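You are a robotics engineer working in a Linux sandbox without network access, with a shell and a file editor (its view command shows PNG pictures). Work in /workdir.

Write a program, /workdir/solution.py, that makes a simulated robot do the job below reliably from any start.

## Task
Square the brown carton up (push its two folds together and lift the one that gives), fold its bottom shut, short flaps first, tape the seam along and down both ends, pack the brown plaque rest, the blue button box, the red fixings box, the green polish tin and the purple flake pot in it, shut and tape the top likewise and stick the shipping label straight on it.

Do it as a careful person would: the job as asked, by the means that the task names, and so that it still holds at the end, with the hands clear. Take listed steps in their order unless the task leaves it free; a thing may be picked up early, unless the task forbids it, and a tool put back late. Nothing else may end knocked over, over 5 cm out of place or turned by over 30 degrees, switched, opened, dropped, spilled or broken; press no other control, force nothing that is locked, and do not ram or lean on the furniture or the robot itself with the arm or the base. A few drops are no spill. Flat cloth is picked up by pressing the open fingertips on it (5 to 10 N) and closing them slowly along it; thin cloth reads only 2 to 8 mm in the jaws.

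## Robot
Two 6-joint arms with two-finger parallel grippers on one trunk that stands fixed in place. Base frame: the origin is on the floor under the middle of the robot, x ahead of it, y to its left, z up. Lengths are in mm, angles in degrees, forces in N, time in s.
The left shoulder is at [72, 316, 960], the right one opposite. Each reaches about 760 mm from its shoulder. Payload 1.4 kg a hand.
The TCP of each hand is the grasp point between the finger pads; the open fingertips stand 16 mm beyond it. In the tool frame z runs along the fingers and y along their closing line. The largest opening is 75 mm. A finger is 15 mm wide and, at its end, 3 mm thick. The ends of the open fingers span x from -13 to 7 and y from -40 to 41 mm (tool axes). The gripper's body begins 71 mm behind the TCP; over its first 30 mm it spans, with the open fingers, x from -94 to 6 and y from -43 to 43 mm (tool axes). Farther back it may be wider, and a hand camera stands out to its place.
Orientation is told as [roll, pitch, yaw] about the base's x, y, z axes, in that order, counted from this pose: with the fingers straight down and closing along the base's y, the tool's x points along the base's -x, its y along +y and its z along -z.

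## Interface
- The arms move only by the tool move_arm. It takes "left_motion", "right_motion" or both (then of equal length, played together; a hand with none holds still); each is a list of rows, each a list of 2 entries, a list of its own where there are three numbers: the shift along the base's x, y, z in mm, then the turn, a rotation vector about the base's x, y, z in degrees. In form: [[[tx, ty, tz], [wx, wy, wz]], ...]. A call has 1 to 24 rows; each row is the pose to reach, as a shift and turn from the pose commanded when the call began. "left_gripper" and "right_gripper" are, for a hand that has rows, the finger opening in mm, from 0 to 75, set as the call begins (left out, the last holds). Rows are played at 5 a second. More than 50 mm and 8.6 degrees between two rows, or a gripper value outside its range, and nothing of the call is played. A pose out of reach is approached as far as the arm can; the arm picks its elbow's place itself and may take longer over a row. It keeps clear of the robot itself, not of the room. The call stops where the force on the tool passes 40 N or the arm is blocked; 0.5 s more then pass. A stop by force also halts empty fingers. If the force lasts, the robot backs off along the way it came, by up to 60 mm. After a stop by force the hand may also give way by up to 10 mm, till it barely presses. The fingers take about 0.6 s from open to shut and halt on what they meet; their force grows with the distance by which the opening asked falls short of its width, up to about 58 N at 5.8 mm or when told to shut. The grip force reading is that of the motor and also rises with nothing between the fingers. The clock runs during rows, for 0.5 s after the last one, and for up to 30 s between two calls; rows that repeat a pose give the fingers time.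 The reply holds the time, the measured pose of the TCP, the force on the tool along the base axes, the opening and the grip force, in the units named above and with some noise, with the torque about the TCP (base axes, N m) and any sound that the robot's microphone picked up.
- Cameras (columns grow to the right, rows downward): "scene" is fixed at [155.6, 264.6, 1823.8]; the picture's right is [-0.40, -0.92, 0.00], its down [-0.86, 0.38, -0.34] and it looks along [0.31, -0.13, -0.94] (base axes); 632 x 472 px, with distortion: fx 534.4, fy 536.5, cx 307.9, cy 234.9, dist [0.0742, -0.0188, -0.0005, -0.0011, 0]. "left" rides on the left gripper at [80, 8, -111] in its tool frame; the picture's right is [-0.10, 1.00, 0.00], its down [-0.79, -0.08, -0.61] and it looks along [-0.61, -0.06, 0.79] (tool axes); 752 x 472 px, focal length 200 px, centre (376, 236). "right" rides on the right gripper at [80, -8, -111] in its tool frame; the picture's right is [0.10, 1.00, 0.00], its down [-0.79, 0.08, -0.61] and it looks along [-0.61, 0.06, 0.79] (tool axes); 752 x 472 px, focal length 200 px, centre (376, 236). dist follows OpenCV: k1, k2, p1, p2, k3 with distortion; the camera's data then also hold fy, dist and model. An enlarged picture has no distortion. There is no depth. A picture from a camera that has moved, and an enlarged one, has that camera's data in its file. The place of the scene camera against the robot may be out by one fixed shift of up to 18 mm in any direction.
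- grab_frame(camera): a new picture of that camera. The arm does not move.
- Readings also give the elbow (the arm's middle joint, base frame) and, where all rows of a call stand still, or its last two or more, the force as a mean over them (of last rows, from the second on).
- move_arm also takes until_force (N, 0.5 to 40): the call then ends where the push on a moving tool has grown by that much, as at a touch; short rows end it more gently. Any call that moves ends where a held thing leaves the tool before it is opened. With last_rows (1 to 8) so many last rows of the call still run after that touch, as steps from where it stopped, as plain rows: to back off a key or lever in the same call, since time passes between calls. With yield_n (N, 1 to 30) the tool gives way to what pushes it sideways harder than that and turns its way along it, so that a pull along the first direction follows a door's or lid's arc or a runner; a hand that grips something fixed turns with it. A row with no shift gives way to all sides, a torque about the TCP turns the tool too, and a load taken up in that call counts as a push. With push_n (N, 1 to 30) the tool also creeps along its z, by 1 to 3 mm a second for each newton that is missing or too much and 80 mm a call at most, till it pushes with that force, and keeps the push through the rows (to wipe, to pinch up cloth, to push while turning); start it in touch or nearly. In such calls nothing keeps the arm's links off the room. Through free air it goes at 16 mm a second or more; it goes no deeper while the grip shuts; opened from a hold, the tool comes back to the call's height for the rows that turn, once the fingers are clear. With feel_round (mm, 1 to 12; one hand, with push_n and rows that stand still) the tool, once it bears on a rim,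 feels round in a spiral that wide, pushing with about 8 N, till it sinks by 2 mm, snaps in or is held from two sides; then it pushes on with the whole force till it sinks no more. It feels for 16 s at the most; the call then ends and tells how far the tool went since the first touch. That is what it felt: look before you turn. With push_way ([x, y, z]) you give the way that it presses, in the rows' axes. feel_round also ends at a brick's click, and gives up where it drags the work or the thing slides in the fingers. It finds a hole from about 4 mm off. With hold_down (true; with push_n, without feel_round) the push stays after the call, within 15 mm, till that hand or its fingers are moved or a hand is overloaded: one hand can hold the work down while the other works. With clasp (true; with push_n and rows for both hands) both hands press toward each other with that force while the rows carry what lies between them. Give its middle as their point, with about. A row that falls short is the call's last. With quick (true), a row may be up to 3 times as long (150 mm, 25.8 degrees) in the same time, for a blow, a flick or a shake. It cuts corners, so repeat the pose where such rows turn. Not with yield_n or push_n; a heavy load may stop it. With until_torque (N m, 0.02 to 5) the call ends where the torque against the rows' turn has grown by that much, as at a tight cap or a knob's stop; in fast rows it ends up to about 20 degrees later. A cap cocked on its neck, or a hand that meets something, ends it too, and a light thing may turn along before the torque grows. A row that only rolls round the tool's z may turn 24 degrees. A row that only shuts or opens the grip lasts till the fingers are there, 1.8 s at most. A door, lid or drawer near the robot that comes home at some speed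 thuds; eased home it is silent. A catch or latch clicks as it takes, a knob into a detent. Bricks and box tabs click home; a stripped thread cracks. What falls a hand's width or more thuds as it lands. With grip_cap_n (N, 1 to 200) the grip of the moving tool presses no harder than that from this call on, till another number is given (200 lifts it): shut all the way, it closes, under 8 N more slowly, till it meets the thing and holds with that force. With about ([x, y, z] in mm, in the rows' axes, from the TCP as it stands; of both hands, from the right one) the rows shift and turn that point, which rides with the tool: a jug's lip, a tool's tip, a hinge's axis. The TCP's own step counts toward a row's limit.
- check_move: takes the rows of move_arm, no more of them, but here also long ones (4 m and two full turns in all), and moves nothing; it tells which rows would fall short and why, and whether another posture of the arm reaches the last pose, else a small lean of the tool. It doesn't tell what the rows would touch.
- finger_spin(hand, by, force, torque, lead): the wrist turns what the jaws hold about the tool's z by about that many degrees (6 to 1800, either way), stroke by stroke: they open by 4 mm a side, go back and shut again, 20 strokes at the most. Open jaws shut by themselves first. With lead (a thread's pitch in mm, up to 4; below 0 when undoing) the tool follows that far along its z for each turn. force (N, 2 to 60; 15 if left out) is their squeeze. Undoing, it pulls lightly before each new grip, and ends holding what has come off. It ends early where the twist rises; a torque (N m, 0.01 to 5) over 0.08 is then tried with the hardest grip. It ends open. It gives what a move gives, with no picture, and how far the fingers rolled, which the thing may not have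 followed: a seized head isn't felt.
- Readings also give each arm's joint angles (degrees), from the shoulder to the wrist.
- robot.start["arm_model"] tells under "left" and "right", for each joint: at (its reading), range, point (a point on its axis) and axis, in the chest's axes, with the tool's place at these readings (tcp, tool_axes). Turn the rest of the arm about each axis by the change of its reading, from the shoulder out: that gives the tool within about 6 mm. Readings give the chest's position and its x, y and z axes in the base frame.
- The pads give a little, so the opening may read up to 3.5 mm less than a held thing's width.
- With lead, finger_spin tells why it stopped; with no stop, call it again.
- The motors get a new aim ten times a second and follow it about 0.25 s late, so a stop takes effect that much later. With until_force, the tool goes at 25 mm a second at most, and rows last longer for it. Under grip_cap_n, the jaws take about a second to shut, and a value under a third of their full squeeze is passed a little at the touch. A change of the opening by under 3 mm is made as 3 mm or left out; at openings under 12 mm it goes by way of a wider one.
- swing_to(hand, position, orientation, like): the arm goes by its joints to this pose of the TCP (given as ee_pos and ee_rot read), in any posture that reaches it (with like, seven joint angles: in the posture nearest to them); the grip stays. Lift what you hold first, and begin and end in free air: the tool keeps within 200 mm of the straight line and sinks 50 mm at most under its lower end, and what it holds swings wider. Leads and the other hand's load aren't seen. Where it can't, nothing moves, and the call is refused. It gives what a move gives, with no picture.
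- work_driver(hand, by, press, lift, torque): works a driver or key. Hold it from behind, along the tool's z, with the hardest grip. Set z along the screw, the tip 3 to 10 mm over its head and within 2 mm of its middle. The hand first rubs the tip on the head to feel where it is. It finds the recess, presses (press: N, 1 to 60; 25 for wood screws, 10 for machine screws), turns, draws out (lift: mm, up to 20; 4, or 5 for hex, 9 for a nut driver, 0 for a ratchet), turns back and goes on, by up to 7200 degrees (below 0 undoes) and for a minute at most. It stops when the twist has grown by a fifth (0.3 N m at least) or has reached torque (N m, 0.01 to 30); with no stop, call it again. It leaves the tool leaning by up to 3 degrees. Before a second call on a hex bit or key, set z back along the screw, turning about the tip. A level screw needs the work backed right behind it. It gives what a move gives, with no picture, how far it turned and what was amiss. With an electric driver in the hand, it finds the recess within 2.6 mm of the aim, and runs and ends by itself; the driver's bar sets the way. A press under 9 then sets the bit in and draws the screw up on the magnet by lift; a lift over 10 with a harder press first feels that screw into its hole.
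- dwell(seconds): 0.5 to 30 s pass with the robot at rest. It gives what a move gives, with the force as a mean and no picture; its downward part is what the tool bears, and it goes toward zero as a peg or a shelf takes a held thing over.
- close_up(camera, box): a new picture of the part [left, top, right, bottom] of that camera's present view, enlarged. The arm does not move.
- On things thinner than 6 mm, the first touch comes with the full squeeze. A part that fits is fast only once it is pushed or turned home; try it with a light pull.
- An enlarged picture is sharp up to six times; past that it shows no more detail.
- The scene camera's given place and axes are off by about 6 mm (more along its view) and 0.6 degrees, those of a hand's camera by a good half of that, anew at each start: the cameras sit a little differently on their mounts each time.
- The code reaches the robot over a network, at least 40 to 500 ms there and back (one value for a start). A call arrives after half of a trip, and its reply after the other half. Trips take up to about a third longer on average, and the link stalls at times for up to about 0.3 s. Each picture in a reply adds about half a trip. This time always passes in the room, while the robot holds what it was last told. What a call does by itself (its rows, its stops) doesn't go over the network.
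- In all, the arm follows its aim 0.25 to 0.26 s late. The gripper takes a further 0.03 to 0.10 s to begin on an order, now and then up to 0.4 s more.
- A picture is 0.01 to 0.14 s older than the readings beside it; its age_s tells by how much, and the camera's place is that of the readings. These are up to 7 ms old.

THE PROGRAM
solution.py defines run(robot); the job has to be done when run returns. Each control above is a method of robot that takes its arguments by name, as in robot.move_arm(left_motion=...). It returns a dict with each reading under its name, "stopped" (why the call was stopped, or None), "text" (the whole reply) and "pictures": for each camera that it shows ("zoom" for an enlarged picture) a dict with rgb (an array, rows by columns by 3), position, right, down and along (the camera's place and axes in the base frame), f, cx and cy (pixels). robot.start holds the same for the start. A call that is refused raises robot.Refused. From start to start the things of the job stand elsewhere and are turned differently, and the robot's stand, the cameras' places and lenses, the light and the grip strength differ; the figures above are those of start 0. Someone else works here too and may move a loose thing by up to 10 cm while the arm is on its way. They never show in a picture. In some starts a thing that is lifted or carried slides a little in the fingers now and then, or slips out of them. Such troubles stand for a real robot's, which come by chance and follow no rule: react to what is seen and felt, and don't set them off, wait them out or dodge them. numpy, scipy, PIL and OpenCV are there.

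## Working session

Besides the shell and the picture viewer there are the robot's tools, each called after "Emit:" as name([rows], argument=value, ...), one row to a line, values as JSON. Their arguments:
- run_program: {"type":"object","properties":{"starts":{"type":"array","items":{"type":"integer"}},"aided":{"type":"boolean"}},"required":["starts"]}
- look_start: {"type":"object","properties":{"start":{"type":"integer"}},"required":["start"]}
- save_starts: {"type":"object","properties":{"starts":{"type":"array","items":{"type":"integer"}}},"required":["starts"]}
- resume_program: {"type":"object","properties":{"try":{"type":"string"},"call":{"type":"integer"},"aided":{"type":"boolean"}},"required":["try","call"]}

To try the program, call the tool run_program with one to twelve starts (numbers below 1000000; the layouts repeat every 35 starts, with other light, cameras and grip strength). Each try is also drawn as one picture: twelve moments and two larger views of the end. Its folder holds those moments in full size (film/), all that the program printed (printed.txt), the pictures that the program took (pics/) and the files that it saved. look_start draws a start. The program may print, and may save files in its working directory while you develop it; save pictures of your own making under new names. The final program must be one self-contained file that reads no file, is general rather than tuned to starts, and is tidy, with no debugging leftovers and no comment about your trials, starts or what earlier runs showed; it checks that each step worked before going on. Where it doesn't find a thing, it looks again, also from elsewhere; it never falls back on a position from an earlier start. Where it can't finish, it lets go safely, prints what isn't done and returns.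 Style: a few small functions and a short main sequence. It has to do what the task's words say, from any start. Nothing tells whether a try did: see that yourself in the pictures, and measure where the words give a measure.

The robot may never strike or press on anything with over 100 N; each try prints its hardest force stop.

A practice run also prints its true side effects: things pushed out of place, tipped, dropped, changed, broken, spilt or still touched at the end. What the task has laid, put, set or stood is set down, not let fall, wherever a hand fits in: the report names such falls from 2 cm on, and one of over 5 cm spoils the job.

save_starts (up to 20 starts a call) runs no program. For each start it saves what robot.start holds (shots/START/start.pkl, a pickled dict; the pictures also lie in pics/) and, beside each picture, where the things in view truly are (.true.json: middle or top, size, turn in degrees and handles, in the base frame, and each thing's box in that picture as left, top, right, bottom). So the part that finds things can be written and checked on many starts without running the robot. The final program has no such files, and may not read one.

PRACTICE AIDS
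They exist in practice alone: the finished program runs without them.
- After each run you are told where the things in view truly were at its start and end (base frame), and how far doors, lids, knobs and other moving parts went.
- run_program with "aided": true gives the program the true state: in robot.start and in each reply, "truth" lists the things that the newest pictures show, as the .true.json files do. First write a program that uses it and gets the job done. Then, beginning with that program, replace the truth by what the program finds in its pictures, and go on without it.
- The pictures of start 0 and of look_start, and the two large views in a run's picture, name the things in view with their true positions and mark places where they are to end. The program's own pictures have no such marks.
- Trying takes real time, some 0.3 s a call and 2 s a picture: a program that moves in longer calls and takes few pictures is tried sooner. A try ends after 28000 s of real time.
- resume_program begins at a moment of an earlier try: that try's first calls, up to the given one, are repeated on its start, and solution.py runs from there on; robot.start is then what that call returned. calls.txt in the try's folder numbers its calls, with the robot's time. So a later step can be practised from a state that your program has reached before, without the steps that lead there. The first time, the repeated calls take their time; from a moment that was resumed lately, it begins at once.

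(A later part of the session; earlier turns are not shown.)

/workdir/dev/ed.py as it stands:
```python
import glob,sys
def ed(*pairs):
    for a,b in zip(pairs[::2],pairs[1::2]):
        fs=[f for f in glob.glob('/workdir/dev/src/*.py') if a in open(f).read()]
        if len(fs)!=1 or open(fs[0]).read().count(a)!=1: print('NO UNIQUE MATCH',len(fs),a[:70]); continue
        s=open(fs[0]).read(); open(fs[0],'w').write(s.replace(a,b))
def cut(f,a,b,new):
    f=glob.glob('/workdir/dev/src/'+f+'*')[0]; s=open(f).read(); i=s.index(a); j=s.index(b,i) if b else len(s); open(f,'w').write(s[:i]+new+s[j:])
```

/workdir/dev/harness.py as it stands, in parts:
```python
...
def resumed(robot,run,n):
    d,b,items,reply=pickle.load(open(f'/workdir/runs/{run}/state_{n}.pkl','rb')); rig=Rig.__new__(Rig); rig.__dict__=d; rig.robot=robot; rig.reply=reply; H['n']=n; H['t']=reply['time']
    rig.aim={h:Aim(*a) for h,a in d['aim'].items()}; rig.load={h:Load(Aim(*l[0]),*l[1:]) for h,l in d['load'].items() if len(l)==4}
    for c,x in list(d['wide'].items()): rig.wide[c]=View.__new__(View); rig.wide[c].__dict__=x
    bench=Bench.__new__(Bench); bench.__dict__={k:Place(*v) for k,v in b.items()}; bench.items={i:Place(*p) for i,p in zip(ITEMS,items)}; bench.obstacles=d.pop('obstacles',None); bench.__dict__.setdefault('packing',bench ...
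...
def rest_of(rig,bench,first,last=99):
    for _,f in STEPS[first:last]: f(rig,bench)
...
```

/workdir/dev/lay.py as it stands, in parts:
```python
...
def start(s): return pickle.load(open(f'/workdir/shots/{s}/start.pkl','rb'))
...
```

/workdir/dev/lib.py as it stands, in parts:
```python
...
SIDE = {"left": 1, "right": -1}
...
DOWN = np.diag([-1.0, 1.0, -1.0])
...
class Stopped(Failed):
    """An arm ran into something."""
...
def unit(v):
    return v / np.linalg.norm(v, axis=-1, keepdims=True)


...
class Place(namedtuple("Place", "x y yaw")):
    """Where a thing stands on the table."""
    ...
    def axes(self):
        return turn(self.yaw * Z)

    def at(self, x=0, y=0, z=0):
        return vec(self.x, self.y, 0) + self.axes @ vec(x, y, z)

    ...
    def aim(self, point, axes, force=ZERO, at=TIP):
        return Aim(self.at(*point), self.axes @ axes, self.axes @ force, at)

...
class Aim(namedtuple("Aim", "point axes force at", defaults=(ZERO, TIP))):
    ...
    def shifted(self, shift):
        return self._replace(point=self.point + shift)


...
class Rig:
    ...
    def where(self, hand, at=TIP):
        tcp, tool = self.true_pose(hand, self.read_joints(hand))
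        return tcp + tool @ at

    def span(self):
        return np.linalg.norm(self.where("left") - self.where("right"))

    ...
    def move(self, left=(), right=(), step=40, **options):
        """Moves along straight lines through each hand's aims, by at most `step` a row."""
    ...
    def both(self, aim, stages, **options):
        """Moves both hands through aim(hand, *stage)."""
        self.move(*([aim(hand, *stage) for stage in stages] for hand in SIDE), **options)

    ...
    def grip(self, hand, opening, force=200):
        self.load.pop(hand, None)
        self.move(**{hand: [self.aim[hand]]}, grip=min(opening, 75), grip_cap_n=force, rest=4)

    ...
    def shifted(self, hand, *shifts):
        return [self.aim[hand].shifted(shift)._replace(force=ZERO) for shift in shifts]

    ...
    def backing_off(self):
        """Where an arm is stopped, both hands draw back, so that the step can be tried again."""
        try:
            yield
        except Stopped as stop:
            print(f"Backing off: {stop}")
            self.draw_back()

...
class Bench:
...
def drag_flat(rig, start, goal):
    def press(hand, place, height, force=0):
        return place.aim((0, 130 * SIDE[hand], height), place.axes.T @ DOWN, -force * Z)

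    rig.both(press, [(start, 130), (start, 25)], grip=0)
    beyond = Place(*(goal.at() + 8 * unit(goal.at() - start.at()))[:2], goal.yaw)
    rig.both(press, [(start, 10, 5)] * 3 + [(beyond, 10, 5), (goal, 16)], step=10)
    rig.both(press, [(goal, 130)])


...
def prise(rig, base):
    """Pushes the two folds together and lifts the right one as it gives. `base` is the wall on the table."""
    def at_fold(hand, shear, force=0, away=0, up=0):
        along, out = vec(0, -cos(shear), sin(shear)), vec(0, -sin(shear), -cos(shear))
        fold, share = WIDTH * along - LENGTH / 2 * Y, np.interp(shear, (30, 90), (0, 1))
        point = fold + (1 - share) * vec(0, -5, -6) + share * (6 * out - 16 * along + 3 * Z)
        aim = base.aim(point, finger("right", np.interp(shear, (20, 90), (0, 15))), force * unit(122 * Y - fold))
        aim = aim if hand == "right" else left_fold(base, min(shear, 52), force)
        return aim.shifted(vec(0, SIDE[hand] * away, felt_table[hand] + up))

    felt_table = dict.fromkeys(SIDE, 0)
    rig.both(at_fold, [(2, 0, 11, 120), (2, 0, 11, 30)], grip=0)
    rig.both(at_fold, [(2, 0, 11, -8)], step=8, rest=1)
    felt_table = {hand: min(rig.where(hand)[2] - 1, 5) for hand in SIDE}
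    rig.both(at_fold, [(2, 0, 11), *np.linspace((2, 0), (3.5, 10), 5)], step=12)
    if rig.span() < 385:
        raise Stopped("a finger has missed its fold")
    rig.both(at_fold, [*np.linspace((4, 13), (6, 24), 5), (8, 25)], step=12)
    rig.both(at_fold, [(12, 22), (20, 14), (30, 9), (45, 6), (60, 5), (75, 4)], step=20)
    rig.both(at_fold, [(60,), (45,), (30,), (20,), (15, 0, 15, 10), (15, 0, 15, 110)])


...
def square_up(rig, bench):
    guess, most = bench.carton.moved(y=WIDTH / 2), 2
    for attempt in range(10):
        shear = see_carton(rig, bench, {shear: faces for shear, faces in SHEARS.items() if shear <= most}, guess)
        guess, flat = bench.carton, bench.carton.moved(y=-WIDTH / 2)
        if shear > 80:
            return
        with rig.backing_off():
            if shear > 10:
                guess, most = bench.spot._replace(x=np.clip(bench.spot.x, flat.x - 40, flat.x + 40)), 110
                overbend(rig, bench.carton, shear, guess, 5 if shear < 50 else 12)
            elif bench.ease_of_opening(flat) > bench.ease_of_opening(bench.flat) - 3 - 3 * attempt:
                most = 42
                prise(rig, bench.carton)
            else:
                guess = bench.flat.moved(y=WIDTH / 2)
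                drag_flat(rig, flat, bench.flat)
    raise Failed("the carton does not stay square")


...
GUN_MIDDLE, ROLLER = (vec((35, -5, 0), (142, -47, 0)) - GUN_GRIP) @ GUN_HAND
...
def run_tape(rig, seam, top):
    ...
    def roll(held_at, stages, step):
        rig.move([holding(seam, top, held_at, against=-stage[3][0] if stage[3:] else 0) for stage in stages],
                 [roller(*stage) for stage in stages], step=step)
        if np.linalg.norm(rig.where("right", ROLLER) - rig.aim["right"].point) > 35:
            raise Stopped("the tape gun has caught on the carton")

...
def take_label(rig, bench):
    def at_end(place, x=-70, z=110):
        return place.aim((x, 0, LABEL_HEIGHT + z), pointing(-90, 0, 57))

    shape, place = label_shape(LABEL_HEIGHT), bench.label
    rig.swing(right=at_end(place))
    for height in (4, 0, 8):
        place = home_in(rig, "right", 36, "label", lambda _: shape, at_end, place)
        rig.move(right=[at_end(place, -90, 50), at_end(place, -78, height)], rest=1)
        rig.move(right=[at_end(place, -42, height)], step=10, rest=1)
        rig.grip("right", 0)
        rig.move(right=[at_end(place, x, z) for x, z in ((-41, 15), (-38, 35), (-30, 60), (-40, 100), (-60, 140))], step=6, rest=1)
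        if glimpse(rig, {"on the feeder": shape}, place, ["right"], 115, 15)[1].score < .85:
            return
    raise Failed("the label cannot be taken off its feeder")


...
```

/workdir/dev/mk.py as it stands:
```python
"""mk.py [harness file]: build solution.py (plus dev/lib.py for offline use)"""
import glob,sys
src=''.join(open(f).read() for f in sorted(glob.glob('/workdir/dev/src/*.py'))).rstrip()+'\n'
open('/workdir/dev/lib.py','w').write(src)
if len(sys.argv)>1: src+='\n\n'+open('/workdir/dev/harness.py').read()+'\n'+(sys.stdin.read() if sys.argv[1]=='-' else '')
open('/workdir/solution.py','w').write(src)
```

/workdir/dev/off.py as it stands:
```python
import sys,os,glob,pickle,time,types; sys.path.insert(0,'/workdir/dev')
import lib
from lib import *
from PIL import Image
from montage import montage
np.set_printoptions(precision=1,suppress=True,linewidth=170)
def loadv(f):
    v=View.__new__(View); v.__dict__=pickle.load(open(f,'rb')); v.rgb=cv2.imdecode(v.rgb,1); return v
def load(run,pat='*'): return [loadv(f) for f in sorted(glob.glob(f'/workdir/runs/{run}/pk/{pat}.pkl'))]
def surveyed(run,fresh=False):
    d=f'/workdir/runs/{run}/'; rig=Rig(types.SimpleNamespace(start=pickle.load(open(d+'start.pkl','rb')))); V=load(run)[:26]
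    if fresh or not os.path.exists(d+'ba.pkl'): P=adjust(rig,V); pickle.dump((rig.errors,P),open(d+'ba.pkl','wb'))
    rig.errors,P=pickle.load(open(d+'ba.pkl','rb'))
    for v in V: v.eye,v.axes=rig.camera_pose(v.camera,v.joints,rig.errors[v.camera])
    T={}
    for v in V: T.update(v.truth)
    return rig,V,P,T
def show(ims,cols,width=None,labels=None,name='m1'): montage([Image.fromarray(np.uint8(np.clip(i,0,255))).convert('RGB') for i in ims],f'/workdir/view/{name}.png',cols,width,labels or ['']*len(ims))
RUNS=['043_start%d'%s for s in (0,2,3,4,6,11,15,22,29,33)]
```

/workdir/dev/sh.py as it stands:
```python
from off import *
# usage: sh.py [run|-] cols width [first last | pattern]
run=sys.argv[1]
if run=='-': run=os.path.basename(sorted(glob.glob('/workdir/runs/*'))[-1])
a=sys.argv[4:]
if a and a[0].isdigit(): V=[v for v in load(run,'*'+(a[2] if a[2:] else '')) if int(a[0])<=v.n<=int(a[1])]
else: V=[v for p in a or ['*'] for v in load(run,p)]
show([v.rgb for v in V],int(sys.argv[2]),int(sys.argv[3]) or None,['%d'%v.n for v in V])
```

View /workdir/view/m1.png

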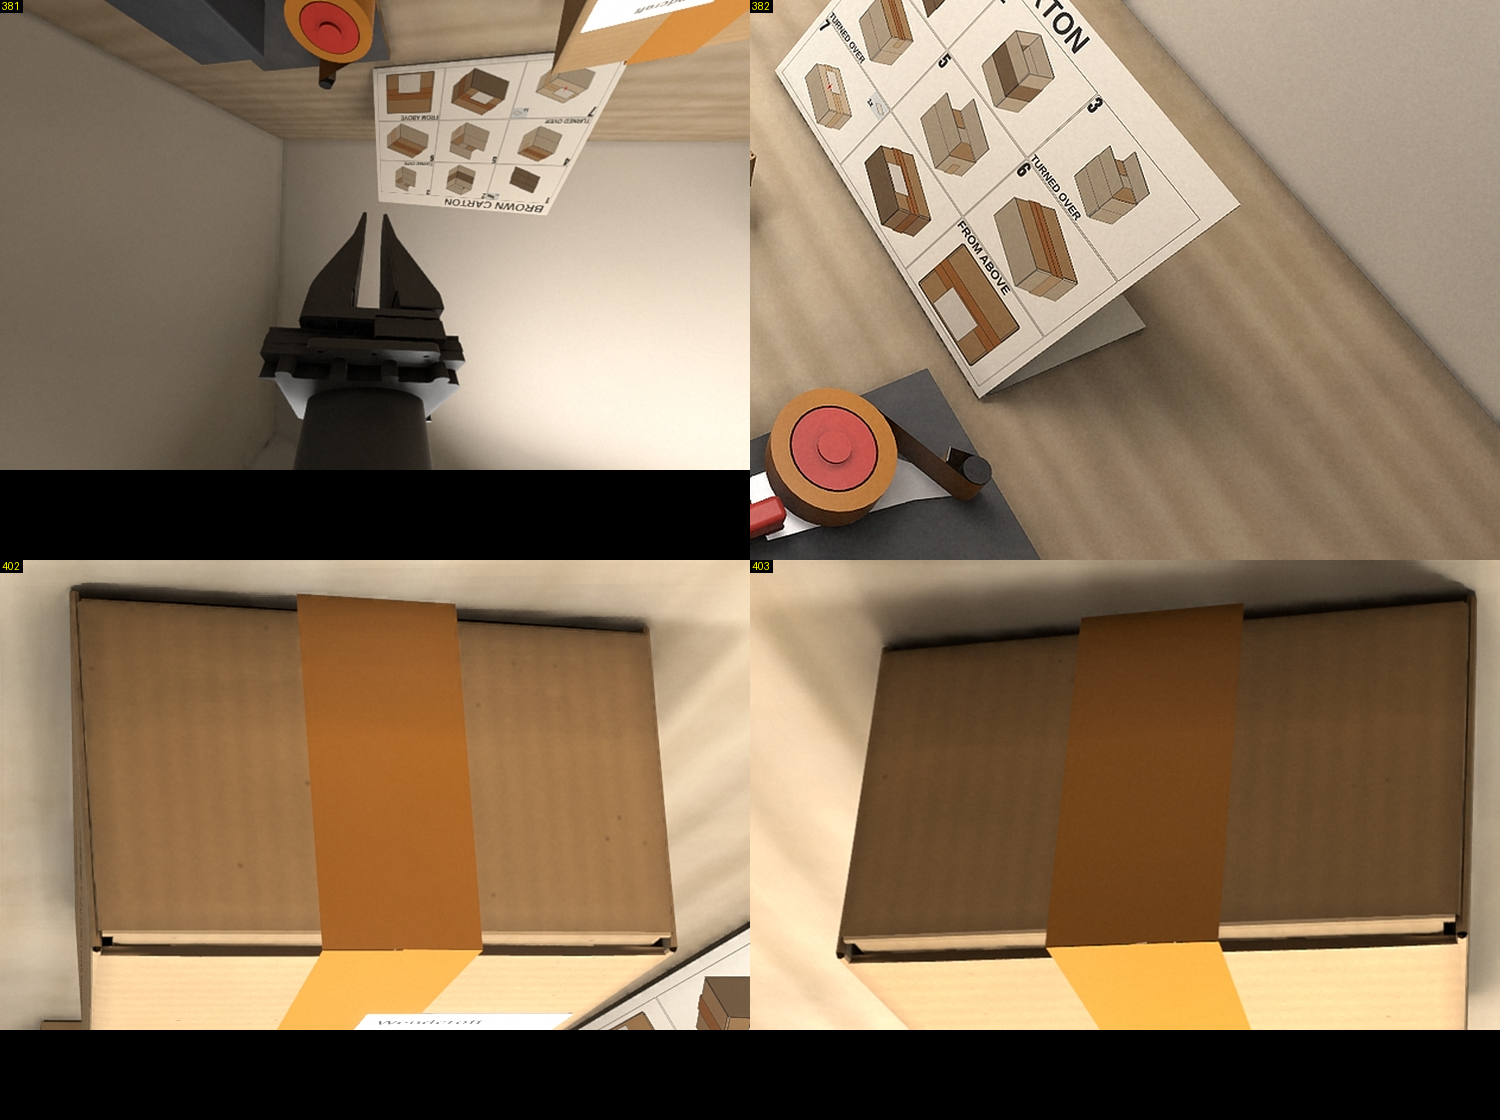

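```bash
cd /workdir/dev; cp -r src src_bak_079
python - <<E
from ed import *
ed('''        rig.move(right=[at_end(place, -90, 50), at_end(place, -78, height)], rest=1)
        rig.move(right=[at_end(place, -42, height)], step=10, rest=1)
        rig.grip("right", 0)
        rig.move(right=[at_end(place, x, z) for x, z in ((-41, 15), (-38, 35), (-30, 60), (-40, 100), (-60, 140))], step=6, rest=1)
''','''        with rig.backing_off():
            rig.move(right=[at_end(place, -90, 50), at_end(place, -78, height)], rest=1)
            rig.move(right=[at_end(place, -42, height)], step=10, rest=1)
            rig.move(right=[at_end(place, -40, height + 5)], grip=12, rest=2)
            rig.move(right=[at_end(place, -39, 11)], grip=0, rest=4)
            rig.move(right=[at_end(place, x, z) for x, z in ((-38, 35), (-30, 60), (-40, 100))], step=6)
        rig.move(right=[at_end(place, -60, 140)], step=10, grip=0, rest=1)
''')
E
python mk.py - <<E
def main(robot):
    rig,bench=resumed(robot,'079_start51',378)
    rest_of(rig,bench,6)
E
```

```text
(no output)
```

Emit:
resume_program(try="079_start51", call=378)

```text
start 51: the program ran to its end; ended at 996 s after 27 calls; force stops 1, the hardest at 40 N; side effects: none; picture: runs/081_start51/film.png
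truly, at the start (base frame, mm): brown carton middle [420.0, 75.0, 742.0], turned -94.0 degrees; brown plaque rest middle [467.0, 515.0, 767.0], turned 34.0 degrees; brown carton inside top [375.0, 78.0, 828.0], turned -94.0 degrees; blue button box middle [564.0, 291.0, 769.0], turned 34.0 degrees; red fixings box middle [587.0, 409.0, 770.0], turned 34.0 degrees; green polish tin middle [476.0, 431.0, 766.0], turned 34.0 degrees; purple flake pot middle [498.0, 353.0, 774.0], turned 34.0 degrees; shipping label middle [344.0, -437.0, 830.0], turned -91.0 degrees; brown carton back bottom flap middle [313.0, -87.0, 752.0], turned to 0.0 degrees (shut 90.0, open 0.0); brown carton right bottom flap middle [314.0, -123.0, 745.0], turned to -0.0 degrees (shut 90.0, open 0.0); brown carton front bottom flap middle [326.0, 82.0, 742.0], turned to 0.0 degrees (shut 90.0, open 0.0); brown carton back wall middle [407.0, -95.0, 752.0], turned to 178.0 degrees (shut 90.0, open 0.0); brown carton left bottom flap middle [333.0, 117.0, 749.0], turned to 0.0 degrees (shut 90.0, open 0.0); brown carton right wall middle [404.0, -130.0, 745.0], turned to 2.0 degrees (shut 90.0, open 0.0); brown carton left wall middle [423.0, 110.0, 749.0], turned to 2.0 degrees (shut 90.0, open 0.0); brown carton back top flap middle [500.0, -102.0, 752.0], turned to 0.0 degrees (shut 90.0, open 0.0)
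truly, at the end (base frame, mm): brown carton middle [456.0, -141.0, 792.0], turned -169.0 degrees; brown plaque rest middle [476.0, -89.0, 759.0], turned -169.0 degrees; brown carton inside top [440.0, -56.0, 748.0], turned -169.0 degrees; blue button box middle [492.0, -20.0, 761.0], turned -170.0 degrees; red fixings box middle [375.0, -108.0, 762.0], turned -170.0 degrees; green polish tin middle [358.0, -48.0, 758.0], turned -154.0 degrees; purple flake pot middle [414.0, -43.0, 765.0], turned -136.0 degrees; shipping label middle [444.0, -95.0, 845.0], turned -78.0 degrees; brown carton right top flap middle [362.0, -71.0, 839.0], turned to 90.0 degrees (shut 90.0, open 0.0); red tape gun middle [390.0, -281.0, 784.0], turned -3.0 degrees; brown carton front top flap middle [448.0, -99.0, 843.0], turned to 90.2 degrees (shut 90.0, open 0.0); label feeder middle [370.0, -437.0, 792.0], turned -91.0 degrees; brown carton right wall middle [320.0, -79.0, 792.0], turned to 89.8 degrees (shut 90.0, open 0.0); packing board middle [390.0, -365.0, 747.0], turned -91.0 degrees; brown carton back top flap middle [431.0, -13.0, 843.0], turned to 90.1 degrees (shut 90.0, open 0.0); brown carton left top flap middle [517.0, -42.0, 839.0], turned to 90.0 degrees (shut 90.0, open 0.0)
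truly, parts that move: brown carton back bottom flap turns from 90 (shut) to 0 (open) degrees: 0 at the start, 0 to 90.3 on the way, 90 at the end; brown carton right bottom flap turns from 90 (shut) to 0 (open) degrees: -0 at the start, -0 to 142.9 on the way, 89.7 at the end; brown carton front bottom flap turns from 90 (shut) to 0 (open) degrees: 0 at the start, 0 to 90.3 on the way, 90 at the end; brown carton back wall turns from 90 (shut) to 0 (open) degrees: 178 at the start, 45 to 178 on the way, 90.2 at the end; brown carton left bottom flap turns from 90 (shut) to 0 (open) degrees: 0 at the start, 0 to 144.7 on the way, 89.7 at the end; brown carton right wall turns from 90 (shut) to 0 (open) degrees: 2 at the start, 2 to 135 on the way, 89.8 at the end; brown carton left wall turns from 90 (shut) to 0 (open) degrees: 2 at the start, 2 to 135 on the way, 89.8 at the end; brown carton back top flap turns from 90 (shut) to 0 (open) degrees: 0 at the start, -0.7 to 90.3 on the way, 90.1 at the end
```

```bash
cd /workdir; cat runs/081_start51/log.txt | cut -c1-170
```

```text
== 378 t931 real 1053 label
    . 379 t938 take_label:1356 r [ 279 -431  196] e[-3  1 -4] F[ 0 -1  0] w55
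    . 380 t940 home_in:786 r [ 280 -431  198] e[-1  0 -2] F[ 0 -1  0] w36
SEE 381 t940 label at rest [ 351.4 -430.9    0.1] off [ 0.  -0.7 -0.7] s1.69 cpu1
    . 382 t943 take_label:1360 r [ 275 -428   96] e[1 3 2] F[-2  0  2] w36
    . 383 t945 take_label:1361 r [ 308 -427   94] e[-1  4  0] F[-2  0  1] w36
    . 384 t947 take_label:1362 r [ 311 -429   97] e[-1  2 -2] F[ 0  0 -2] w12
    . 385 t949 take_label:1363 r [ 313 -429  103] e[1 2 2] F[-2 -1 -1] w0
    . 386 t953 take_label:1364 r [ 312 -434  188] e[ 1 -3 -2] F[ 2  0 -2] w0
    . 387 t955 take_label:1365 r [ 291 -433  227] e[ 0 -2 -3] F[ 1  1 -1] w0
SEE 388 t955 label on the feeder [ 375.5 -409.9    0.1] off [24.2 21.   0. ] s0.45 cpu1
SEE 390 t955 carton taped [434.2 -46.2 -77.2] off [-0.6  2.2  0.8] s1.08 cpu0
    . 391 t964 stick_label:1379 l [458  34 165] e[ 1  1 -2] F[-3  0 -1] w0 r [407 -90 193] e[-2  1 -4] F[1 0 2] w0
    . 392 t968 stick_label:1380 r [402 -91 115] e[-1  1 -2] F[ 0 -2  3] w0
    . 393 t971 stick_label:1381 l [458 -78 102] e[-4  0 -7] F[-1  0 10] w0
    . 394 t973 stick_label:1382 r [403 -91 121] e[1 1 0] F[ 0  0 -2] w12
    . 395 t975 stick_label:1383 r [369 -98 127] e[-1  2  0] F[ 1  0 -3] w12
    . 396 t976 stick_label:1384 r [ 328 -103  174] e[2 7 7] F[ 2  1 -1] w12
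    . 397 t978 stick_label:1386 l [434 -84 103] e[-4  1 -6] F[-1  0  9] w0
    . 398 t981 stick_label:1386 l [412 -89 104] e[-4  1 -5] F[0 1 9] w0
    . 399 t983 stick_label:1386 l [393 -94 104] e[-3  0 -5] F[-1  0  9] w0
    . 400 t986 stick_label:1386 l [484 -73 102] e[-3  0 -7] F[-2  1  9] w0
    . 401 t988 stick_label:1387 l [465  32 164] e[ 8 -1 -3] F[3 0 0] w0
    . 402 t994 stand_back:577 l [333 279 370] e[ 3 -1  0] F[ 0 -2 -3] w0 r [ 331 -261  369] e[ 1 -2 -1] F[ 0  1 -2] w12
SEE 405 t994 label stuck on [440.4 -89.9  12.8] off [-2.2 -6.7  0. ] s0.83 cpu2
== 405 t994 real 1158 end
```

```bash
cd /workdir; grep -h -E 'Backing|Giving' runs/07[0-9]_*/log.txt | cut -c1-110 | sort | uniq -c | sort -rn; for d in runs/07[2359]_*; do n=$(grep -c 'prise:' $d/log.txt); echo -n "${d#runs/}:$n "; done; echo; grep -B2 -h 'Backing off: stopped.*force' runs/07[2-9]_*/log.txt | grep ' \. ' | cut -c1-150
```

```text
     10 Giving up: no whole strip of tape stays on the seam. Not done: shut and tape its top, label it.
      6 Backing off: a long flap has sprung up
      3 Backing off: stopped in row 6 (left hand): the held thing left the tool; the commanded pose is now the measure
      3 Backing off: stopped in row 6 (left hand): the force on the tool passed its limit at 40 N (the readings are fr
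      3 Backing off: a pose is out of reach
      2 Giving up: the tape gun is not to be seen. Not done: shut and tape its bottom, stand it upright, pack it, shut
      2 Giving up: the brown plaque rest cannot be gripped. Not done: pack it, shut and tape its top, label it.
      2 Backing off: stopped in row 8 (right hand): the held thing left the tool; the commanded pose is now the measur
      1 Giving up: the purple flake pot cannot be gripped. Not done: pack it, shut and tape its top, label it.
      1 Giving up: the label is not to be seen. Not done: label it.
      1 Giving up: the label does not lie straight on the carton. Not done: label it.
      1 Giving up: the label does not get onto the carton. Not done: label it.
      1 Giving up: the carton is not to be seen. Not done: shut and tape its bottom, stand it upright, pack it, shut a
      1 Giving up: the carton cannot be slid into place. Not done: shut and tape its top, label it.
      1 Giving up: stopped in row 2 (left hand): the force on the tool passed its limit at 49 N (the readings are from
      1 Giving up: stopped in row 14 (right hand): the held thing left the tool; the commanded pose is now the measure
      1 Giving up: stopped in row 1 (right hand): the force on the tool passed its limit at 40 N (the readings are fro
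      1 Giving up: no whole strip of tape stays on the seam. Not done: shut and tape its bottom, stand it upright, pac
      1 Giving up: a pose is out of reach. Not done: shut and tape its top, label it.
      1 Giving up: a pose is out of reach. Not done: shut and tape its bottom, stand it upright, pack it, shut and tap
      1 Backing off: stopped in row 9 (right hand): the held thing left the tool; the commanded pose is now the measur
      1 Backing off: stopped in row 7 (left hand): the arm was blocked (hand on something outside); the commanded pose
      1 Backing off: stopped in row 6 (right hand): the held thing left the tool; the commanded pose is now the measur
      1 Backing off: stopped in row 5 (left hand): the held thing left the tool; the commanded pose is now the measure
      1 Backing off: stopped in row 5 (left hand): the force on the tool passed its limit at 40 N (the readings are fr
      1 Backing off: stopped in row 3 (left hand): the held thing left the tool; the commanded pose is now the measure
      1 Backing off: stopped in row 16 (right hand): the force on the tool passed its limit at 54 N (the readings are 
      1 Backing off: stopped in row 16 (right hand): the force on the tool passed its limit at 48 N (the readings are 
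      1 Backing off: stopped in row 16 (left hand): the force on the tool passed its limit at 50 N (the readings are f
      1 Backing off: stopped in row 15 (left hand): the force on the tool passed its limit at 41 N (the readings are f
      1 Backing off: stopped in row 14 (left hand): the force on the tool passed its limit at 40 N (the readings are f
      1 Backing off: stopped in row 13 (right hand): the held thing left the tool; the commanded pose is now the measu
      1 Backing off: stopped in row 1 (right hand): the force on the tool passed its limit at 40 N (the readings are f
072_start12:6 072_start13:6 072_start15:6 072_start16:6 072_start17:6 072_start18:6 072_start2:6 072_start20:6 072_start4:6 072_start6:6 072_start8:6 072_start9:6 073_start21:6 073_start22:9 073_start23:6 073_start24:6 073_start25:6 073_start26:6 073_start27:6 073_start28:6 073_start29:6 073_start30:6 073_start31:6 073_start32:6 075_start10:6 075_start13:6 075_start15:6 075_start2:6 075_start22:6 075_start25:6 075_start32:6 075_start34:6 075_start4:6 075_start6:6 075_start8:6 075_start9:6 079_start35:6 079_start36:6 079_start38:6 079_start40:6 079_start42:6 079_start46:6 079_start47:6 079_start49:12 079_start51:9 079_start52:6 079_start53:6 079_start54:6 
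    . 127 t281 take_gun:1072 r [ 297 -378   32] e[-8  4  3] F[0 3 7] w31
    . 54 t94 prise:871 l [378 260   2] e[-4 -2  3] F[2 2 2] w0 r [ 373 -151    3] e[0 4 0] F[ 2  1 -1] w0
    . 318 t745 slide:968 l [512 177  84] e[10 16 -8] F[ 3  1 -1] w0 r [321  -9  93] e[-7  4  1] F[-4 -4  2] w0
    . 61 t102 prise:885 l [355 156   3] e[-2  3  3] F[2 0 0] w0 r [ 344 -269    1] e[-3 -6 -1] F[0 0 0] w0
    . 61 t127 prise:885 l [362 252   3] e[-3  1  3] F[-1  1  1] w0 r [ 357 -163    2] e[ 2  3 -1] F[ 1 -1  1] w0
```

```bash
cd /workdir; for d in runs/07[59]_*; do grep 'prise:' $d/log.txt | sed -n '2,4p' | python -c "
import sys,re
o=[]
for l in sys.stdin:
    m=re.findall(r'\[([^\]]*)\]',l); m=[x.split() for x in m]
    o.append('lz %s Fz %s ey %s| rz %s Fz %s'%(m[0][2],m[2][2],m[1][1],m[3][2],m[5][2]))
print('${d#runs/}',' ;  '.join(o))"; done; ./G 079_start49 58 90 130 | grep -v stand_back
```

```text
075_start10 lz -3 Fz 9 ey -2| rz -3 Fz 15 ;  lz -1 Fz 8 ey -7| rz 3 Fz -1 ;  lz -2 Fz 14 ey -16| rz 19 Fz 0
075_start13 lz 0 Fz 24 ey 1| rz -2 Fz 28 ;  lz 3 Fz 8 ey 0| rz 2 Fz -2 ;  lz 3 Fz 7 ey -7| rz 15 Fz 0
075_start15 lz -1 Fz 15 ey -2| rz -3 Fz 18 ;  lz 1 Fz 5 ey -6| rz 1 Fz -2 ;  lz 1 Fz 10 ey -11| rz 15 Fz 1
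075_start2 lz -2 Fz 18 ey 1| rz -3 Fz 22 ;  lz 1 Fz 2 ey -8| rz 1 Fz -2 ;  lz 1 Fz 7 ey -13| rz 16 Fz 1
075_start22 lz 0 Fz 17 ey -2| rz 0 Fz 27 ;  lz 2 Fz 13 ey 1| rz 6 Fz -2 ;  lz 1 Fz 19 ey -8| rz 23 Fz -1
075_start25 lz -1 Fz 15 ey -1| rz -2 Fz 16 ;  lz 0 Fz 10 ey -2| rz 1 Fz -2 ;  lz 0 Fz 16 ey -9| rz 20 Fz 1
075_start32 lz 0 Fz 14 ey -2| rz 1 Fz 24 ;  lz 2 Fz 12 ey 1| rz 7 Fz 0 ;  lz 2 Fz 17 ey -9| rz 23 Fz 0
075_start34 lz 2 Fz 23 ey -1| rz 2 Fz 30 ;  lz 5 Fz 9 ey -6| rz 7 Fz -1 ;  lz 6 Fz 12 ey -11| rz 24 Fz 1
075_start4 lz 0 Fz 14 ey -2| rz -2 Fz 20 ;  lz 2 Fz 7 ey -4| rz 3 Fz -1 ;  lz 2 Fz 15 ey -11| rz 20 Fz 1
075_start6 lz -1 Fz 10 ey 1| rz -3 Fz 13 ;  lz 2 Fz 4 ey -12| rz 1 Fz 0 ;  lz 2 Fz 8 ey -19| rz 13 Fz 0
075_start8 lz 0 Fz 15 ey -2| rz -2 Fz 16 ;  lz 2 Fz 8 ey -5| rz 2 Fz -1 ;  lz 2 Fz 12 ey -15| rz 18 Fz 1
075_start9 lz 1 Fz 14 ey -2| rz -1 Fz 18 ;  lz 3 Fz 4 ey -4| rz 4 Fz 0 ;  lz 3 Fz 12 ey -11| rz 17 Fz 0
079_start35 lz 1 Fz 9 ey -1| rz -1 Fz 14 ;  lz 2 Fz 6 ey -5| rz 5 Fz -1 ;  lz 2 Fz 12 ey -13| rz 21 Fz 1
079_start36 lz -1 Fz 12 ey 1| rz -1 Fz 14 ;  lz 1 Fz 3 ey -7| rz 1 Fz -1 ;  lz 2 Fz 7 ey -14| rz 12 Fz -1
079_start38 lz -2 Fz 8 ey 1| rz -2 Fz 11 ;  lz 1 Fz 4 ey -8| rz 0 Fz -1 ;  lz 1 Fz 12 ey -14| rz 15 Fz 0
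079_start40 lz -1 Fz 10 ey -1| rz -1 Fz 15 ;  lz 1 Fz 5 ey -5| rz 3 Fz -1 ;  lz 0 Fz 10 ey -11| rz 17 Fz 0
079_start42 lz -1 Fz 12 ey -2| rz -2 Fz 22 ;  lz 1 Fz 8 ey -3| rz 3 Fz -2 ;  lz 1 Fz 16 ey -10| rz 22 Fz 1
079_start46 lz -1 Fz 8 ey -1| rz -2 Fz 8 ;  lz 1 Fz 5 ey -9| rz 5 Fz 0 ;  lz 1 Fz 6 ey -18| rz 16 Fz 1
079_start47 lz 1 Fz 14 ey 1| rz -1 Fz 16 ;  lz 2 Fz 5 ey -6| rz 4 Fz -1 ;  lz 3 Fz 7 ey -11| rz 17 Fz 0
079_start49 lz 3 Fz 29 ey 0| rz -1 Fz 23 ;  lz 13 Fz 0 ey -17| rz 2 Fz -2 ;  lz 34 Fz -2 ey -54| rz 17 Fz -2
079_start51 lz 0 Fz 14 ey -2| rz -1 Fz 17 ;  lz 3 Fz 1 ey 1| rz 2 Fz 1 ;  lz 34 Fz 1 ey -1| rz 33 Fz 1
079_start52 lz 1 Fz 14 ey 0| rz 0 Fz 14 ;  lz 2 Fz 6 ey -7| rz 3 Fz 0 ;  lz 2 Fz 9 ey -12| rz 18 Fz 0
079_start53 lz 1 Fz 14 ey -2| rz 0 Fz 18 ;  lz 2 Fz 12 ey 0| rz 4 Fz -2 ;  lz 2 Fz 14 ey -9| rz 22 Fz 0
079_start54 lz -2 Fz 5 ey 0| rz -4 Fz 4 ;  lz -1 Fz 2 ey -9| rz -1 Fz 1 ;  lz 0 Fz 5 ey -15| rz 8 Fz 2
SEE 58 t108 carton 2 [306.3 -11.6 -1.5] off [16.3 -5.1 -1.5] s0.98 cpu1
 . 59 t114 drag_flat:860 l [302 37 28] e[-5 3 3] F[-1 0 2] w0 r [293 -228 30] e[-7 -1 5] F[-1 0 0] w0
 . 60 t116 drag_flat:862 l [293 39 16] e[3 0 0] F[-1 1 0] w0 r [291 -223 16] e[1 -2 0] F[-1 0 1] w0
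 . 61 t118 drag_flat:863 l [296 36 126] e[6 -3 -4] F[0 0 -2] w0 r [297 -220 126] e[7 1 -4] F[1 0 -2] w0
SEE 65 t121 carton 2 [306.9 -10.4 -2.2] off [16.9 -4. -2.2] s0.95 cpu1
 . 66 t127 drag_flat:860 l [304 39 30] e[-5 5 5] F[0 0 2] w0 r [291 -226 28] e[-8 -1 3] F[0 0 1] w0
 . 67 t129 drag_flat:862 l [294 38 14] e[4 0 -2] F[-2 2 0] w0 r [293 -223 16] e[3 -2 0] F[-1 -1 1] w0
 . 68 t130 drag_flat:863 l [295 36 126] e[5 -3 -4] F[1 0 -1] w0 r [298 -220 126] e[8 1 -4] F[0 0 -1] w0
SEE 72 t134 carton 2 [304.1 -11. -1.1] off [14.1 -4.6 -1.1] s0.95 cpu1
 . 73 t139 drag_flat:860 l [299 38 28] e[-6 4 3] F[0 -1 0] w0 r [292 -225 30] e[-8 1 5] F[1 1 0] w0
 . 74 t142 drag_flat:862 l [292 38 16] e[2 0 0] F[-2 2 0] w0 r [293 -223 17] e[3 -1 1] F[-2 0 0] w0
 . 75 t143 drag_flat:863 l [296 33 126] e[6 -5 -4] F[0 1 -1] w0 r [298 -221 128] e[8 1 -2] F[1 -1 -2] w0
SEE 79 t146 carton 2 [303.5 -9.3 -1.2] off [13.5 -2.9 -1.2] s0.99 cpu1
 . 80 t152 prise:882 l [301 128 31] e[-5 5 0] F[0 1 1] w0 r [290 -313 33] e[-7 2 3] F[-1 -1 1] w0
 . 81 t154 prise:883 l [299 124 3] e[-7 0 10] F[-1 10 29] w0 r [295 -313 -1] e[-3 2 7] F[-3 2 23] w0
 . 82 t156 prise:885 l [308 96 13] e[2 -17 10] F[-1 0 0] w0 r [294 -292 2] e[-3 12 0] F[-2 -5 -2] w0
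 . 83 t158 prise:888 l [312 58 34] e[6 -54 31] F[3 -1 -2] w0 r [288 -259 17] e[-9 43 1] F[-2 -6 -2] w0
 . 84 t162 prise:889 l [308 91 28] e[2 -20 19] F[3 10 19] w0 r [285 -230 145] e[-15 -54 -5] F[-2 -21 3] w0
 . 85 t164 prise:890 l [313 124 111] e[7 -3 -2] F[0 -1 -1] w0 r [305 -311 144] e[7 3 -2] F[1 0 -1] w0
SEE 89 t167 carton 2 [308. 27.9 -5.6] off [4.5 37.2 -4.4] s0.97 cpu4
 . 90 t177 drag_flat:860 l [307 78 28] e[-6 5 3] F[-1 -1 1] w0 r [280 -187 27] e[-7 -1 2] F[0 -1 1] w0
```

```bash
cd /workdir; for d in runs/07[2359]_*; do grep 'prise:' $d/log.txt | sed -n '3p' | python -c "
import sys,re,numpy as np
for l in sys.stdin:
    m=re.findall(r'\[([^\]]*)\]',l); m=[np.array(x.split(),float) for x in m]
    print('%s:%.0f/%.0f/%.0f'%('${d#runs/}'.replace('_start','_'),np.linalg.norm(m[0]-m[3]),m[0][2],m[3][2]),end=' ')"; done; echo; ./G 079_start49 44 125 130 | grep -E 'SEE|prise|==' ; for d in runs/07[2359]_*; do echo -n "$(grep -c 'drag_flat' $d/log.txt) "; done
```

```text
072_12:406/2/2 072_13:410/2/1 072_15:409/1/2 072_16:408/1/3 072_17:406/3/2 072_18:406/2/3 072_2:405/2/0 072_20:405/1/2 072_4:409/2/4 072_6:401/1/0 072_8:403/2/2 072_9:406/3/4 073_21:402/-1/4 073_22:411/2/3 073_23:403/1/2 073_24:405/6/1 073_25:405/1/2 073_26:404/0/2 073_27:405/3/3 073_28:406/2/2 073_29:404/1/2 073_30:402/0/3 073_31:407/2/3 073_32:406/2/5 075_10:401/-1/3 075_13:409/3/2 075_15:409/1/1 075_2:407/1/1 075_22:403/2/6 075_25:404/0/1 075_32:407/2/7 075_34:412/5/7 075_4:408/2/3 075_6:400/2/1 075_8:402/2/2 075_9:406/3/4 079_35:403/2/5 079_36:402/1/1 079_38:405/1/0 079_40:408/1/3 079_42:404/1/3 079_46:398/1/5 079_47:406/2/4 079_49:388/13/2 079_51:415/3/2 079_52:405/2/3 079_53:407/2/4 079_54:399/-1/-1 
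SEE 44 t80 carton 2 [349.1 -30. -0.1] off [-6.8 0. 1.1] s1.04 cpu1
SEE 51 t94 carton 2 [315.4 -16.1 -1.6] off [25.4 -9.6 -1.6] s1.00 cpu1
SEE 58 t108 carton 2 [306.3 -11.6 -1.5] off [16.3 -5.1 -1.5] s0.98 cpu1
SEE 65 t121 carton 2 [306.9 -10.4 -2.2] off [16.9 -4. -2.2] s0.95 cpu1
SEE 72 t134 carton 2 [304.1 -11. -1.1] off [14.1 -4.6 -1.1] s0.95 cpu1
SEE 79 t146 carton 2 [303.5 -9.3 -1.2] off [13.5 -2.9 -1.2] s0.99 cpu1
 . 80 t152 prise:882 l [301 128 31] e[-5 5 0] F[0 1 1] w0 r [290 -313 33] e[-7 2 3] F[-1 -1 1] w0
 . 81 t154 prise:883 l [299 124 3] e[-7 0 10] F[-1 10 29] w0 r [295 -313 -1] e[-3 2 7] F[-3 2 23] w0
 . 82 t156 prise:885 l [308 96 13] e[2 -17 10] F[-1 0 0] w0 r [294 -292 2] e[-3 12 0] F[-2 -5 -2] w0
 . 83 t158 prise:888 l [312 58 34] e[6 -54 31] F[3 -1 -2] w0 r [288 -259 17] e[-9 43 1] F[-2 -6 -2] w0
 . 84 t162 prise:889 l [308 91 28] e[2 -20 19] F[3 10 19] w0 r [285 -230 145] e[-15 -54 -5] F[-2 -21 3] w0
 . 85 t164 prise:890 l [313 124 111] e[7 -3 -2] F[0 -1 -1] w0 r [305 -311 144] e[7 3 -2] F[1 0 -1] w0
SEE 89 t167 carton 2 [308. 27.9 -5.6] off [4.5 37.2 -4.4] s0.97 cpu4
SEE 96 t184 carton 2 [291.1 4.8 0.7] off [1.1 11.3 0.7] s0.91 cpu4
 . 97 t193 prise:882 l [284 142 33] e[-6 4 2] F[1 0 0] w0 r [289 -300 31] e[-6 1 1] F[0 0 1] w0
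 . 98 t195 prise:883 l [285 139 0] e[-5 1 7] F[0 11 24] w0 r [289 -300 -1] e[-5 1 7] F[1 -1 27] w0
 . 99 t197 prise:885 l [289 123 3] e[-1 -4 4] F[-3 10 5] w0 r [292 -285 1] e[-3 4 -1] F[1 -8 -1] w0
 . 100 t199 prise:888 l [290 118 5] e[0 -8 5] F[0 25 3] w0 r [294 -283 13] e[-1 5 -2] F[1 -24 -1] w0
 . 101 t202 prise:889 l [289 128 4] e[-1 2 -2] F[2 3 -4] w0 r [293 -167 147] e[0 -5 -3] F[-2 -3 1] w0
 . 102 t205 prise:890 l [298 140 108] e[8 -2 -1] F[1 -2 -1] w0 r [302 -299 142] e[8 1 -3] F[1 0 -1] w0
SEE 106 t208 carton 18 [291.7 11.6 -0. ] off [0.6 6.8 -0.7] s0.81 cpu4
SEE 117 t241 carton 90 [332.2 -108.9 -3. ] off [0.6 -10.5 -3. ] s0.80 cpu8
== 117 t241 real 417 stand_bottom_up
== 117 t241 real 417 turn_over
3 3 3 6 3 3 6 3 6 3 6 3 6 3 6 3 3 6 6 6 3 3 3 6 3 6 3 3 3 3 3 6 6 3 6 3 6 3 3 3 6 6 6 18 6 6 6 6 
```

```bash
cd /workdir/dev; ls ../runs/079_start49/pk | grep scene | sed -n 5,16p | tr '\n' ' '; python sh.py 079_start49 3 500 '049*' '056*' '077*' '087*' '094*' '101*'
```

```text
042_scene.pkl 049_scene.pkl 056_scene.pkl 063_scene.pkl 070_scene.pkl 077_scene.pkl 087_scene.pkl 094_scene.pkl 104_scene.pkl 115_scene.pkl 127_scene.pkl 134_scene.pkl 
```

View /workdir/view/m1.png

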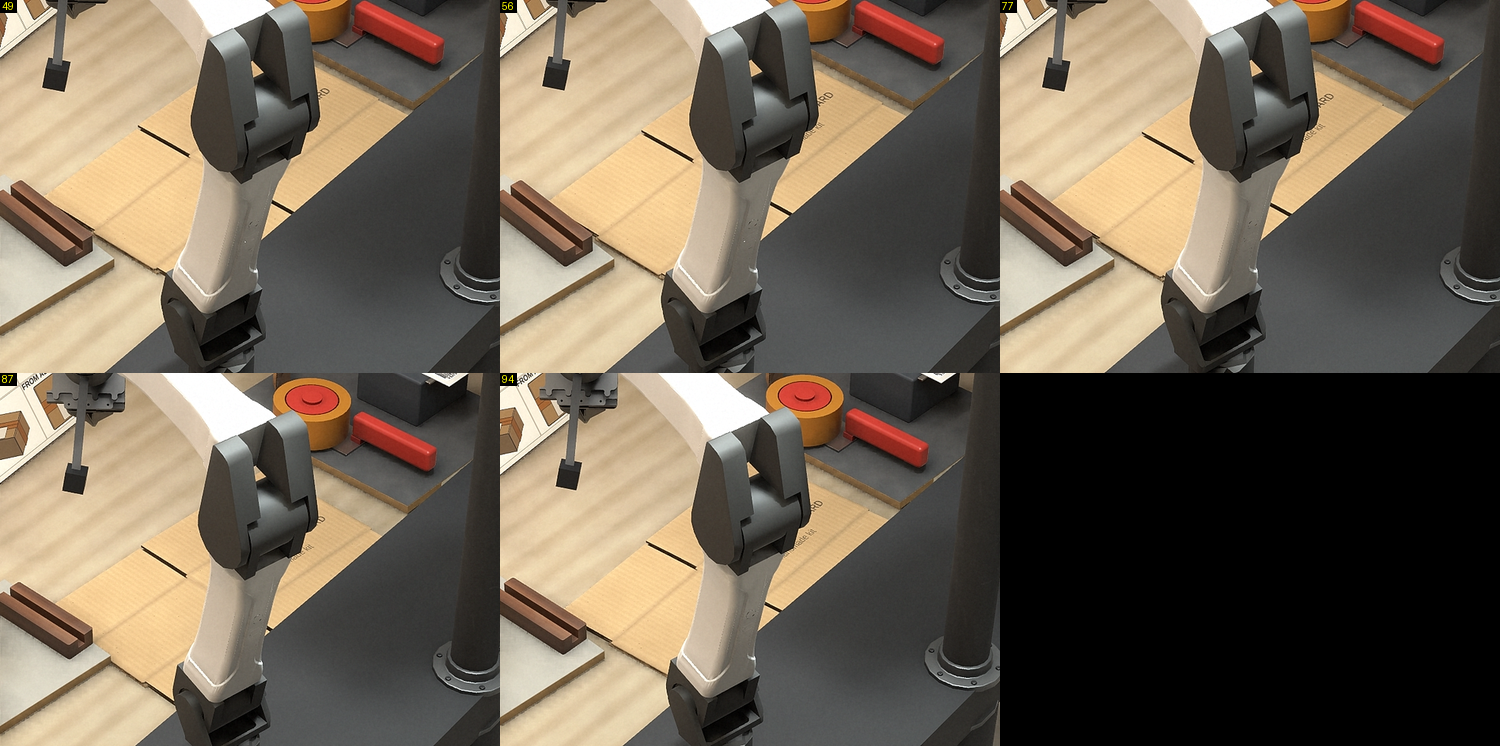

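```bash
cd /workdir/dev; python - <<E
from ed import *
ed('''    def press(hand, place, height, force=0):
        return place.aim((0, 130 * SIDE[hand], height), place.axes.T @ DOWN, -force * Z)

    rig.both(press, [(start, 130), (start, 25)], grip=0)
    beyond = Place(*(goal.at() + 8 * unit(goal.at() - start.at()))[:2], goal.yaw)
    rig.both(press, [(start, 10, 5)] * 3 + [(beyond, 10, 5), (goal, 16)], step=10)
    rig.both(press, [(goal, 130)])
''','''    """Drags the flat carton under two fingertips, and then on by as much as they have lagged behind."""
    def press(hand, place, height, force=0):
        return place.aim((0, 130 * SIDE[hand], height), place.axes.T @ DOWN, -force * Z)

    rig.both(press, [(start, 130), (start, 25)], grip=0)
    rig.both(press, [(start, 10, 5)], step=10, rest=1)
    at_rest = {hand: rig.lag(hand) for hand in SIDE}
    rig.both(press, [(goal, 10, 5)], step=10)
    rig.move(*([rig.aim[hand].shifted((rig.lag(hand) - at_rest[hand]) * (X + Y))] for hand in SIDE), step=10)
    rig.both(press, [(goal, 16), (goal, 30), (goal, 130)])
''',
'''    def span(self):
''','''    def lag(self, hand):
        return self.aim[hand].point - self.where(hand, self.aim[hand].at)

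    def span(self):
''',
'''np.linalg.norm(rig.where("right", ROLLER) - rig.aim["right"].point) > 35''','''np.linalg.norm(rig.lag("right")) > 35''',
'''    rig.both(at_fold, [(2, 0, 11), *np.linspace((2, 0), (3.5, 10), 5)], step=12)
    if rig.span() < 385:
        raise Stopped("a finger has missed its fold")
    rig.both(at_fold, [*np.linspace((4, 13), (6, 24), 5), (8, 25)], step=12)
''','''    touch, squeeze = [(2, 0, 11), *np.linspace((2, 0), (3.5, 10), 5)], [*np.linspace((4, 13), (6, 24), 5), (8, 25)]
    for stages, least_span in ((touch, 393), (squeeze, 380)):
        rig.both(at_fold, stages, step=12)
        if rig.span() < least_span:
            raise Stopped("a finger has missed its fold")
''')
E
grep == ../runs/079_start49/log.txt | head -2
python mk.py - <<E
def main(robot):
    rig,bench=resumed(robot,'079_start49',40)
    rest_of(rig,bench,0,1)
E
```

```text
== 40 t46 real 189 square_up
== 117 t241 real 417 stand_bottom_up
```

Emit:
resume_program(try="079_start49", call=40)

```text
start 49: the program ran to its end; ended at 138 s after 43 calls; force stops 0; side effects: none; picture: runs/082_start49/film.png
truly, at the start (base frame, mm): brown carton middle [377.0, -25.0, 742.0], turned -90.0 degrees; brown plaque rest middle [433.0, 152.0, 767.0], turned 171.0 degrees; brown carton inside top [332.0, -25.0, 828.0], turned -90.0 degrees; blue button box middle [513.0, 383.0, 769.0], turned 171.0 degrees; red fixings box middle [416.0, 311.0, 770.0], turned 171.0 degrees; green polish tin middle [484.0, 220.0, 766.0], turned 171.0 degrees; purple flake pot middle [520.0, 293.0, 774.0], turned 172.0 degrees; shipping label middle [353.0, -535.0, 830.0], turned -94.0 degrees; label feeder middle [379.0, -537.0, 792.0], turned -94.0 degrees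; red tape gun middle [406.0, -381.0, 784.0], turned -4.0 degrees; packing board middle [403.0, -466.0, 747.0], turned -94.0 degrees; brown carton right bottom flap middle [287.0, -230.0, 745.0], turned to -0.0 degrees (shut 90.0, open 0.0); brown carton right wall middle [377.0, -230.0, 745.0], turned to 2.0 degrees (shut 90.0, open 0.0); brown carton back bottom flap middle [283.0, -195.0, 752.0], turned to 0.0 degrees (shut 90.0, open 0.0); brown carton back wall middle [377.0, -195.0, 752.0], turned to 178.0 degrees (shut 90.0, open 0.0); order board middle [462.0, 279.0, 747.0], turned 171.0 degrees
truly, at the end (base frame, mm): brown carton middle [373.0, -103.0, 742.0], turned -92.0 degrees; brown plaque rest middle [437.0, 146.0, 767.0], turned 175.0 degrees; brown carton inside top [329.0, -102.0, 828.0], turned -92.0 degrees; blue button box middle [513.0, 383.0, 769.0], turned 172.0 degrees; red fixings box middle [416.0, 311.0, 770.0], turned 172.0 degrees; green polish tin middle [484.0, 220.0, 766.0], turned 172.0 degrees; purple flake pot middle [520.0, 293.0, 774.0], turned 172.0 degrees; shipping label middle [353.0, -535.0, 830.0], turned -94.0 degrees; brown carton right wall middle [369.0, -224.0, 829.0], turned to 90.5 degrees (shut 90.0, open 0.0); brown carton right bottom flap middle [279.0, -221.0, 829.0], turned to 0.0 degrees (shut 90.0, open 0.0); brown carton left wall middle [377.0, 20.0, 829.0], turned to 90.5 degrees (shut 90.0, open 0.0); brown carton left bottom flap middle [287.0, 23.0, 829.0], turned to -0.0 degrees (shut 90.0, open 0.0); brown carton back wall middle [373.0, -101.0, 915.0], turned to 89.5 degrees (shut 90.0, open 0.0); brown carton right top flap middle [459.0, -227.0, 829.0], turned to -0.0 degrees (shut 90.0,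 open 0.0); red tape gun middle [407.0, -381.0, 784.0], turned -4.0 degrees; brown carton back bottom flap middle [280.0, -98.0, 915.0], turned to 0.0 degrees (shut 90.0, open 0.0)
truly, parts that move: brown carton right bottom flap turns from 90 (shut) to 0 (open) degrees: -0 at the start, -0 to -0 on the way, 0 at the end; brown carton right wall turns from 90 (shut) to 0 (open) degrees: 2 at the start, 2 to 135 on the way, 90.5 at the end; brown carton back bottom flap turns from 90 (shut) to 0 (open) degrees: 0 at the start, 0 to 0 on the way, 0 at the end; brown carton back wall turns from 90 (shut) to 0 (open) degrees: 178 at the start, 45 to 178 on the way, 89.5 at the end; brown carton back top flap turns from 90 (shut) to 0 (open) degrees: 0 at the start, 0 to 0 on the way, 0 at the end; brown carton left wall turns from 90 (shut) to 0 (open) degrees: 2 at the start, 2 to 135 on the way, 90.5 at the end; brown carton left top flap turns from 90 (shut) to 0 (open) degrees: 0 at the start, 0 to 1.3 on the way, 1.3 at the end; brown carton front bottom flap turns from 90 (shut) to 0 (open) degrees: 0 at the start, 0 to 0.3 on the way, 0.3 at the end
```

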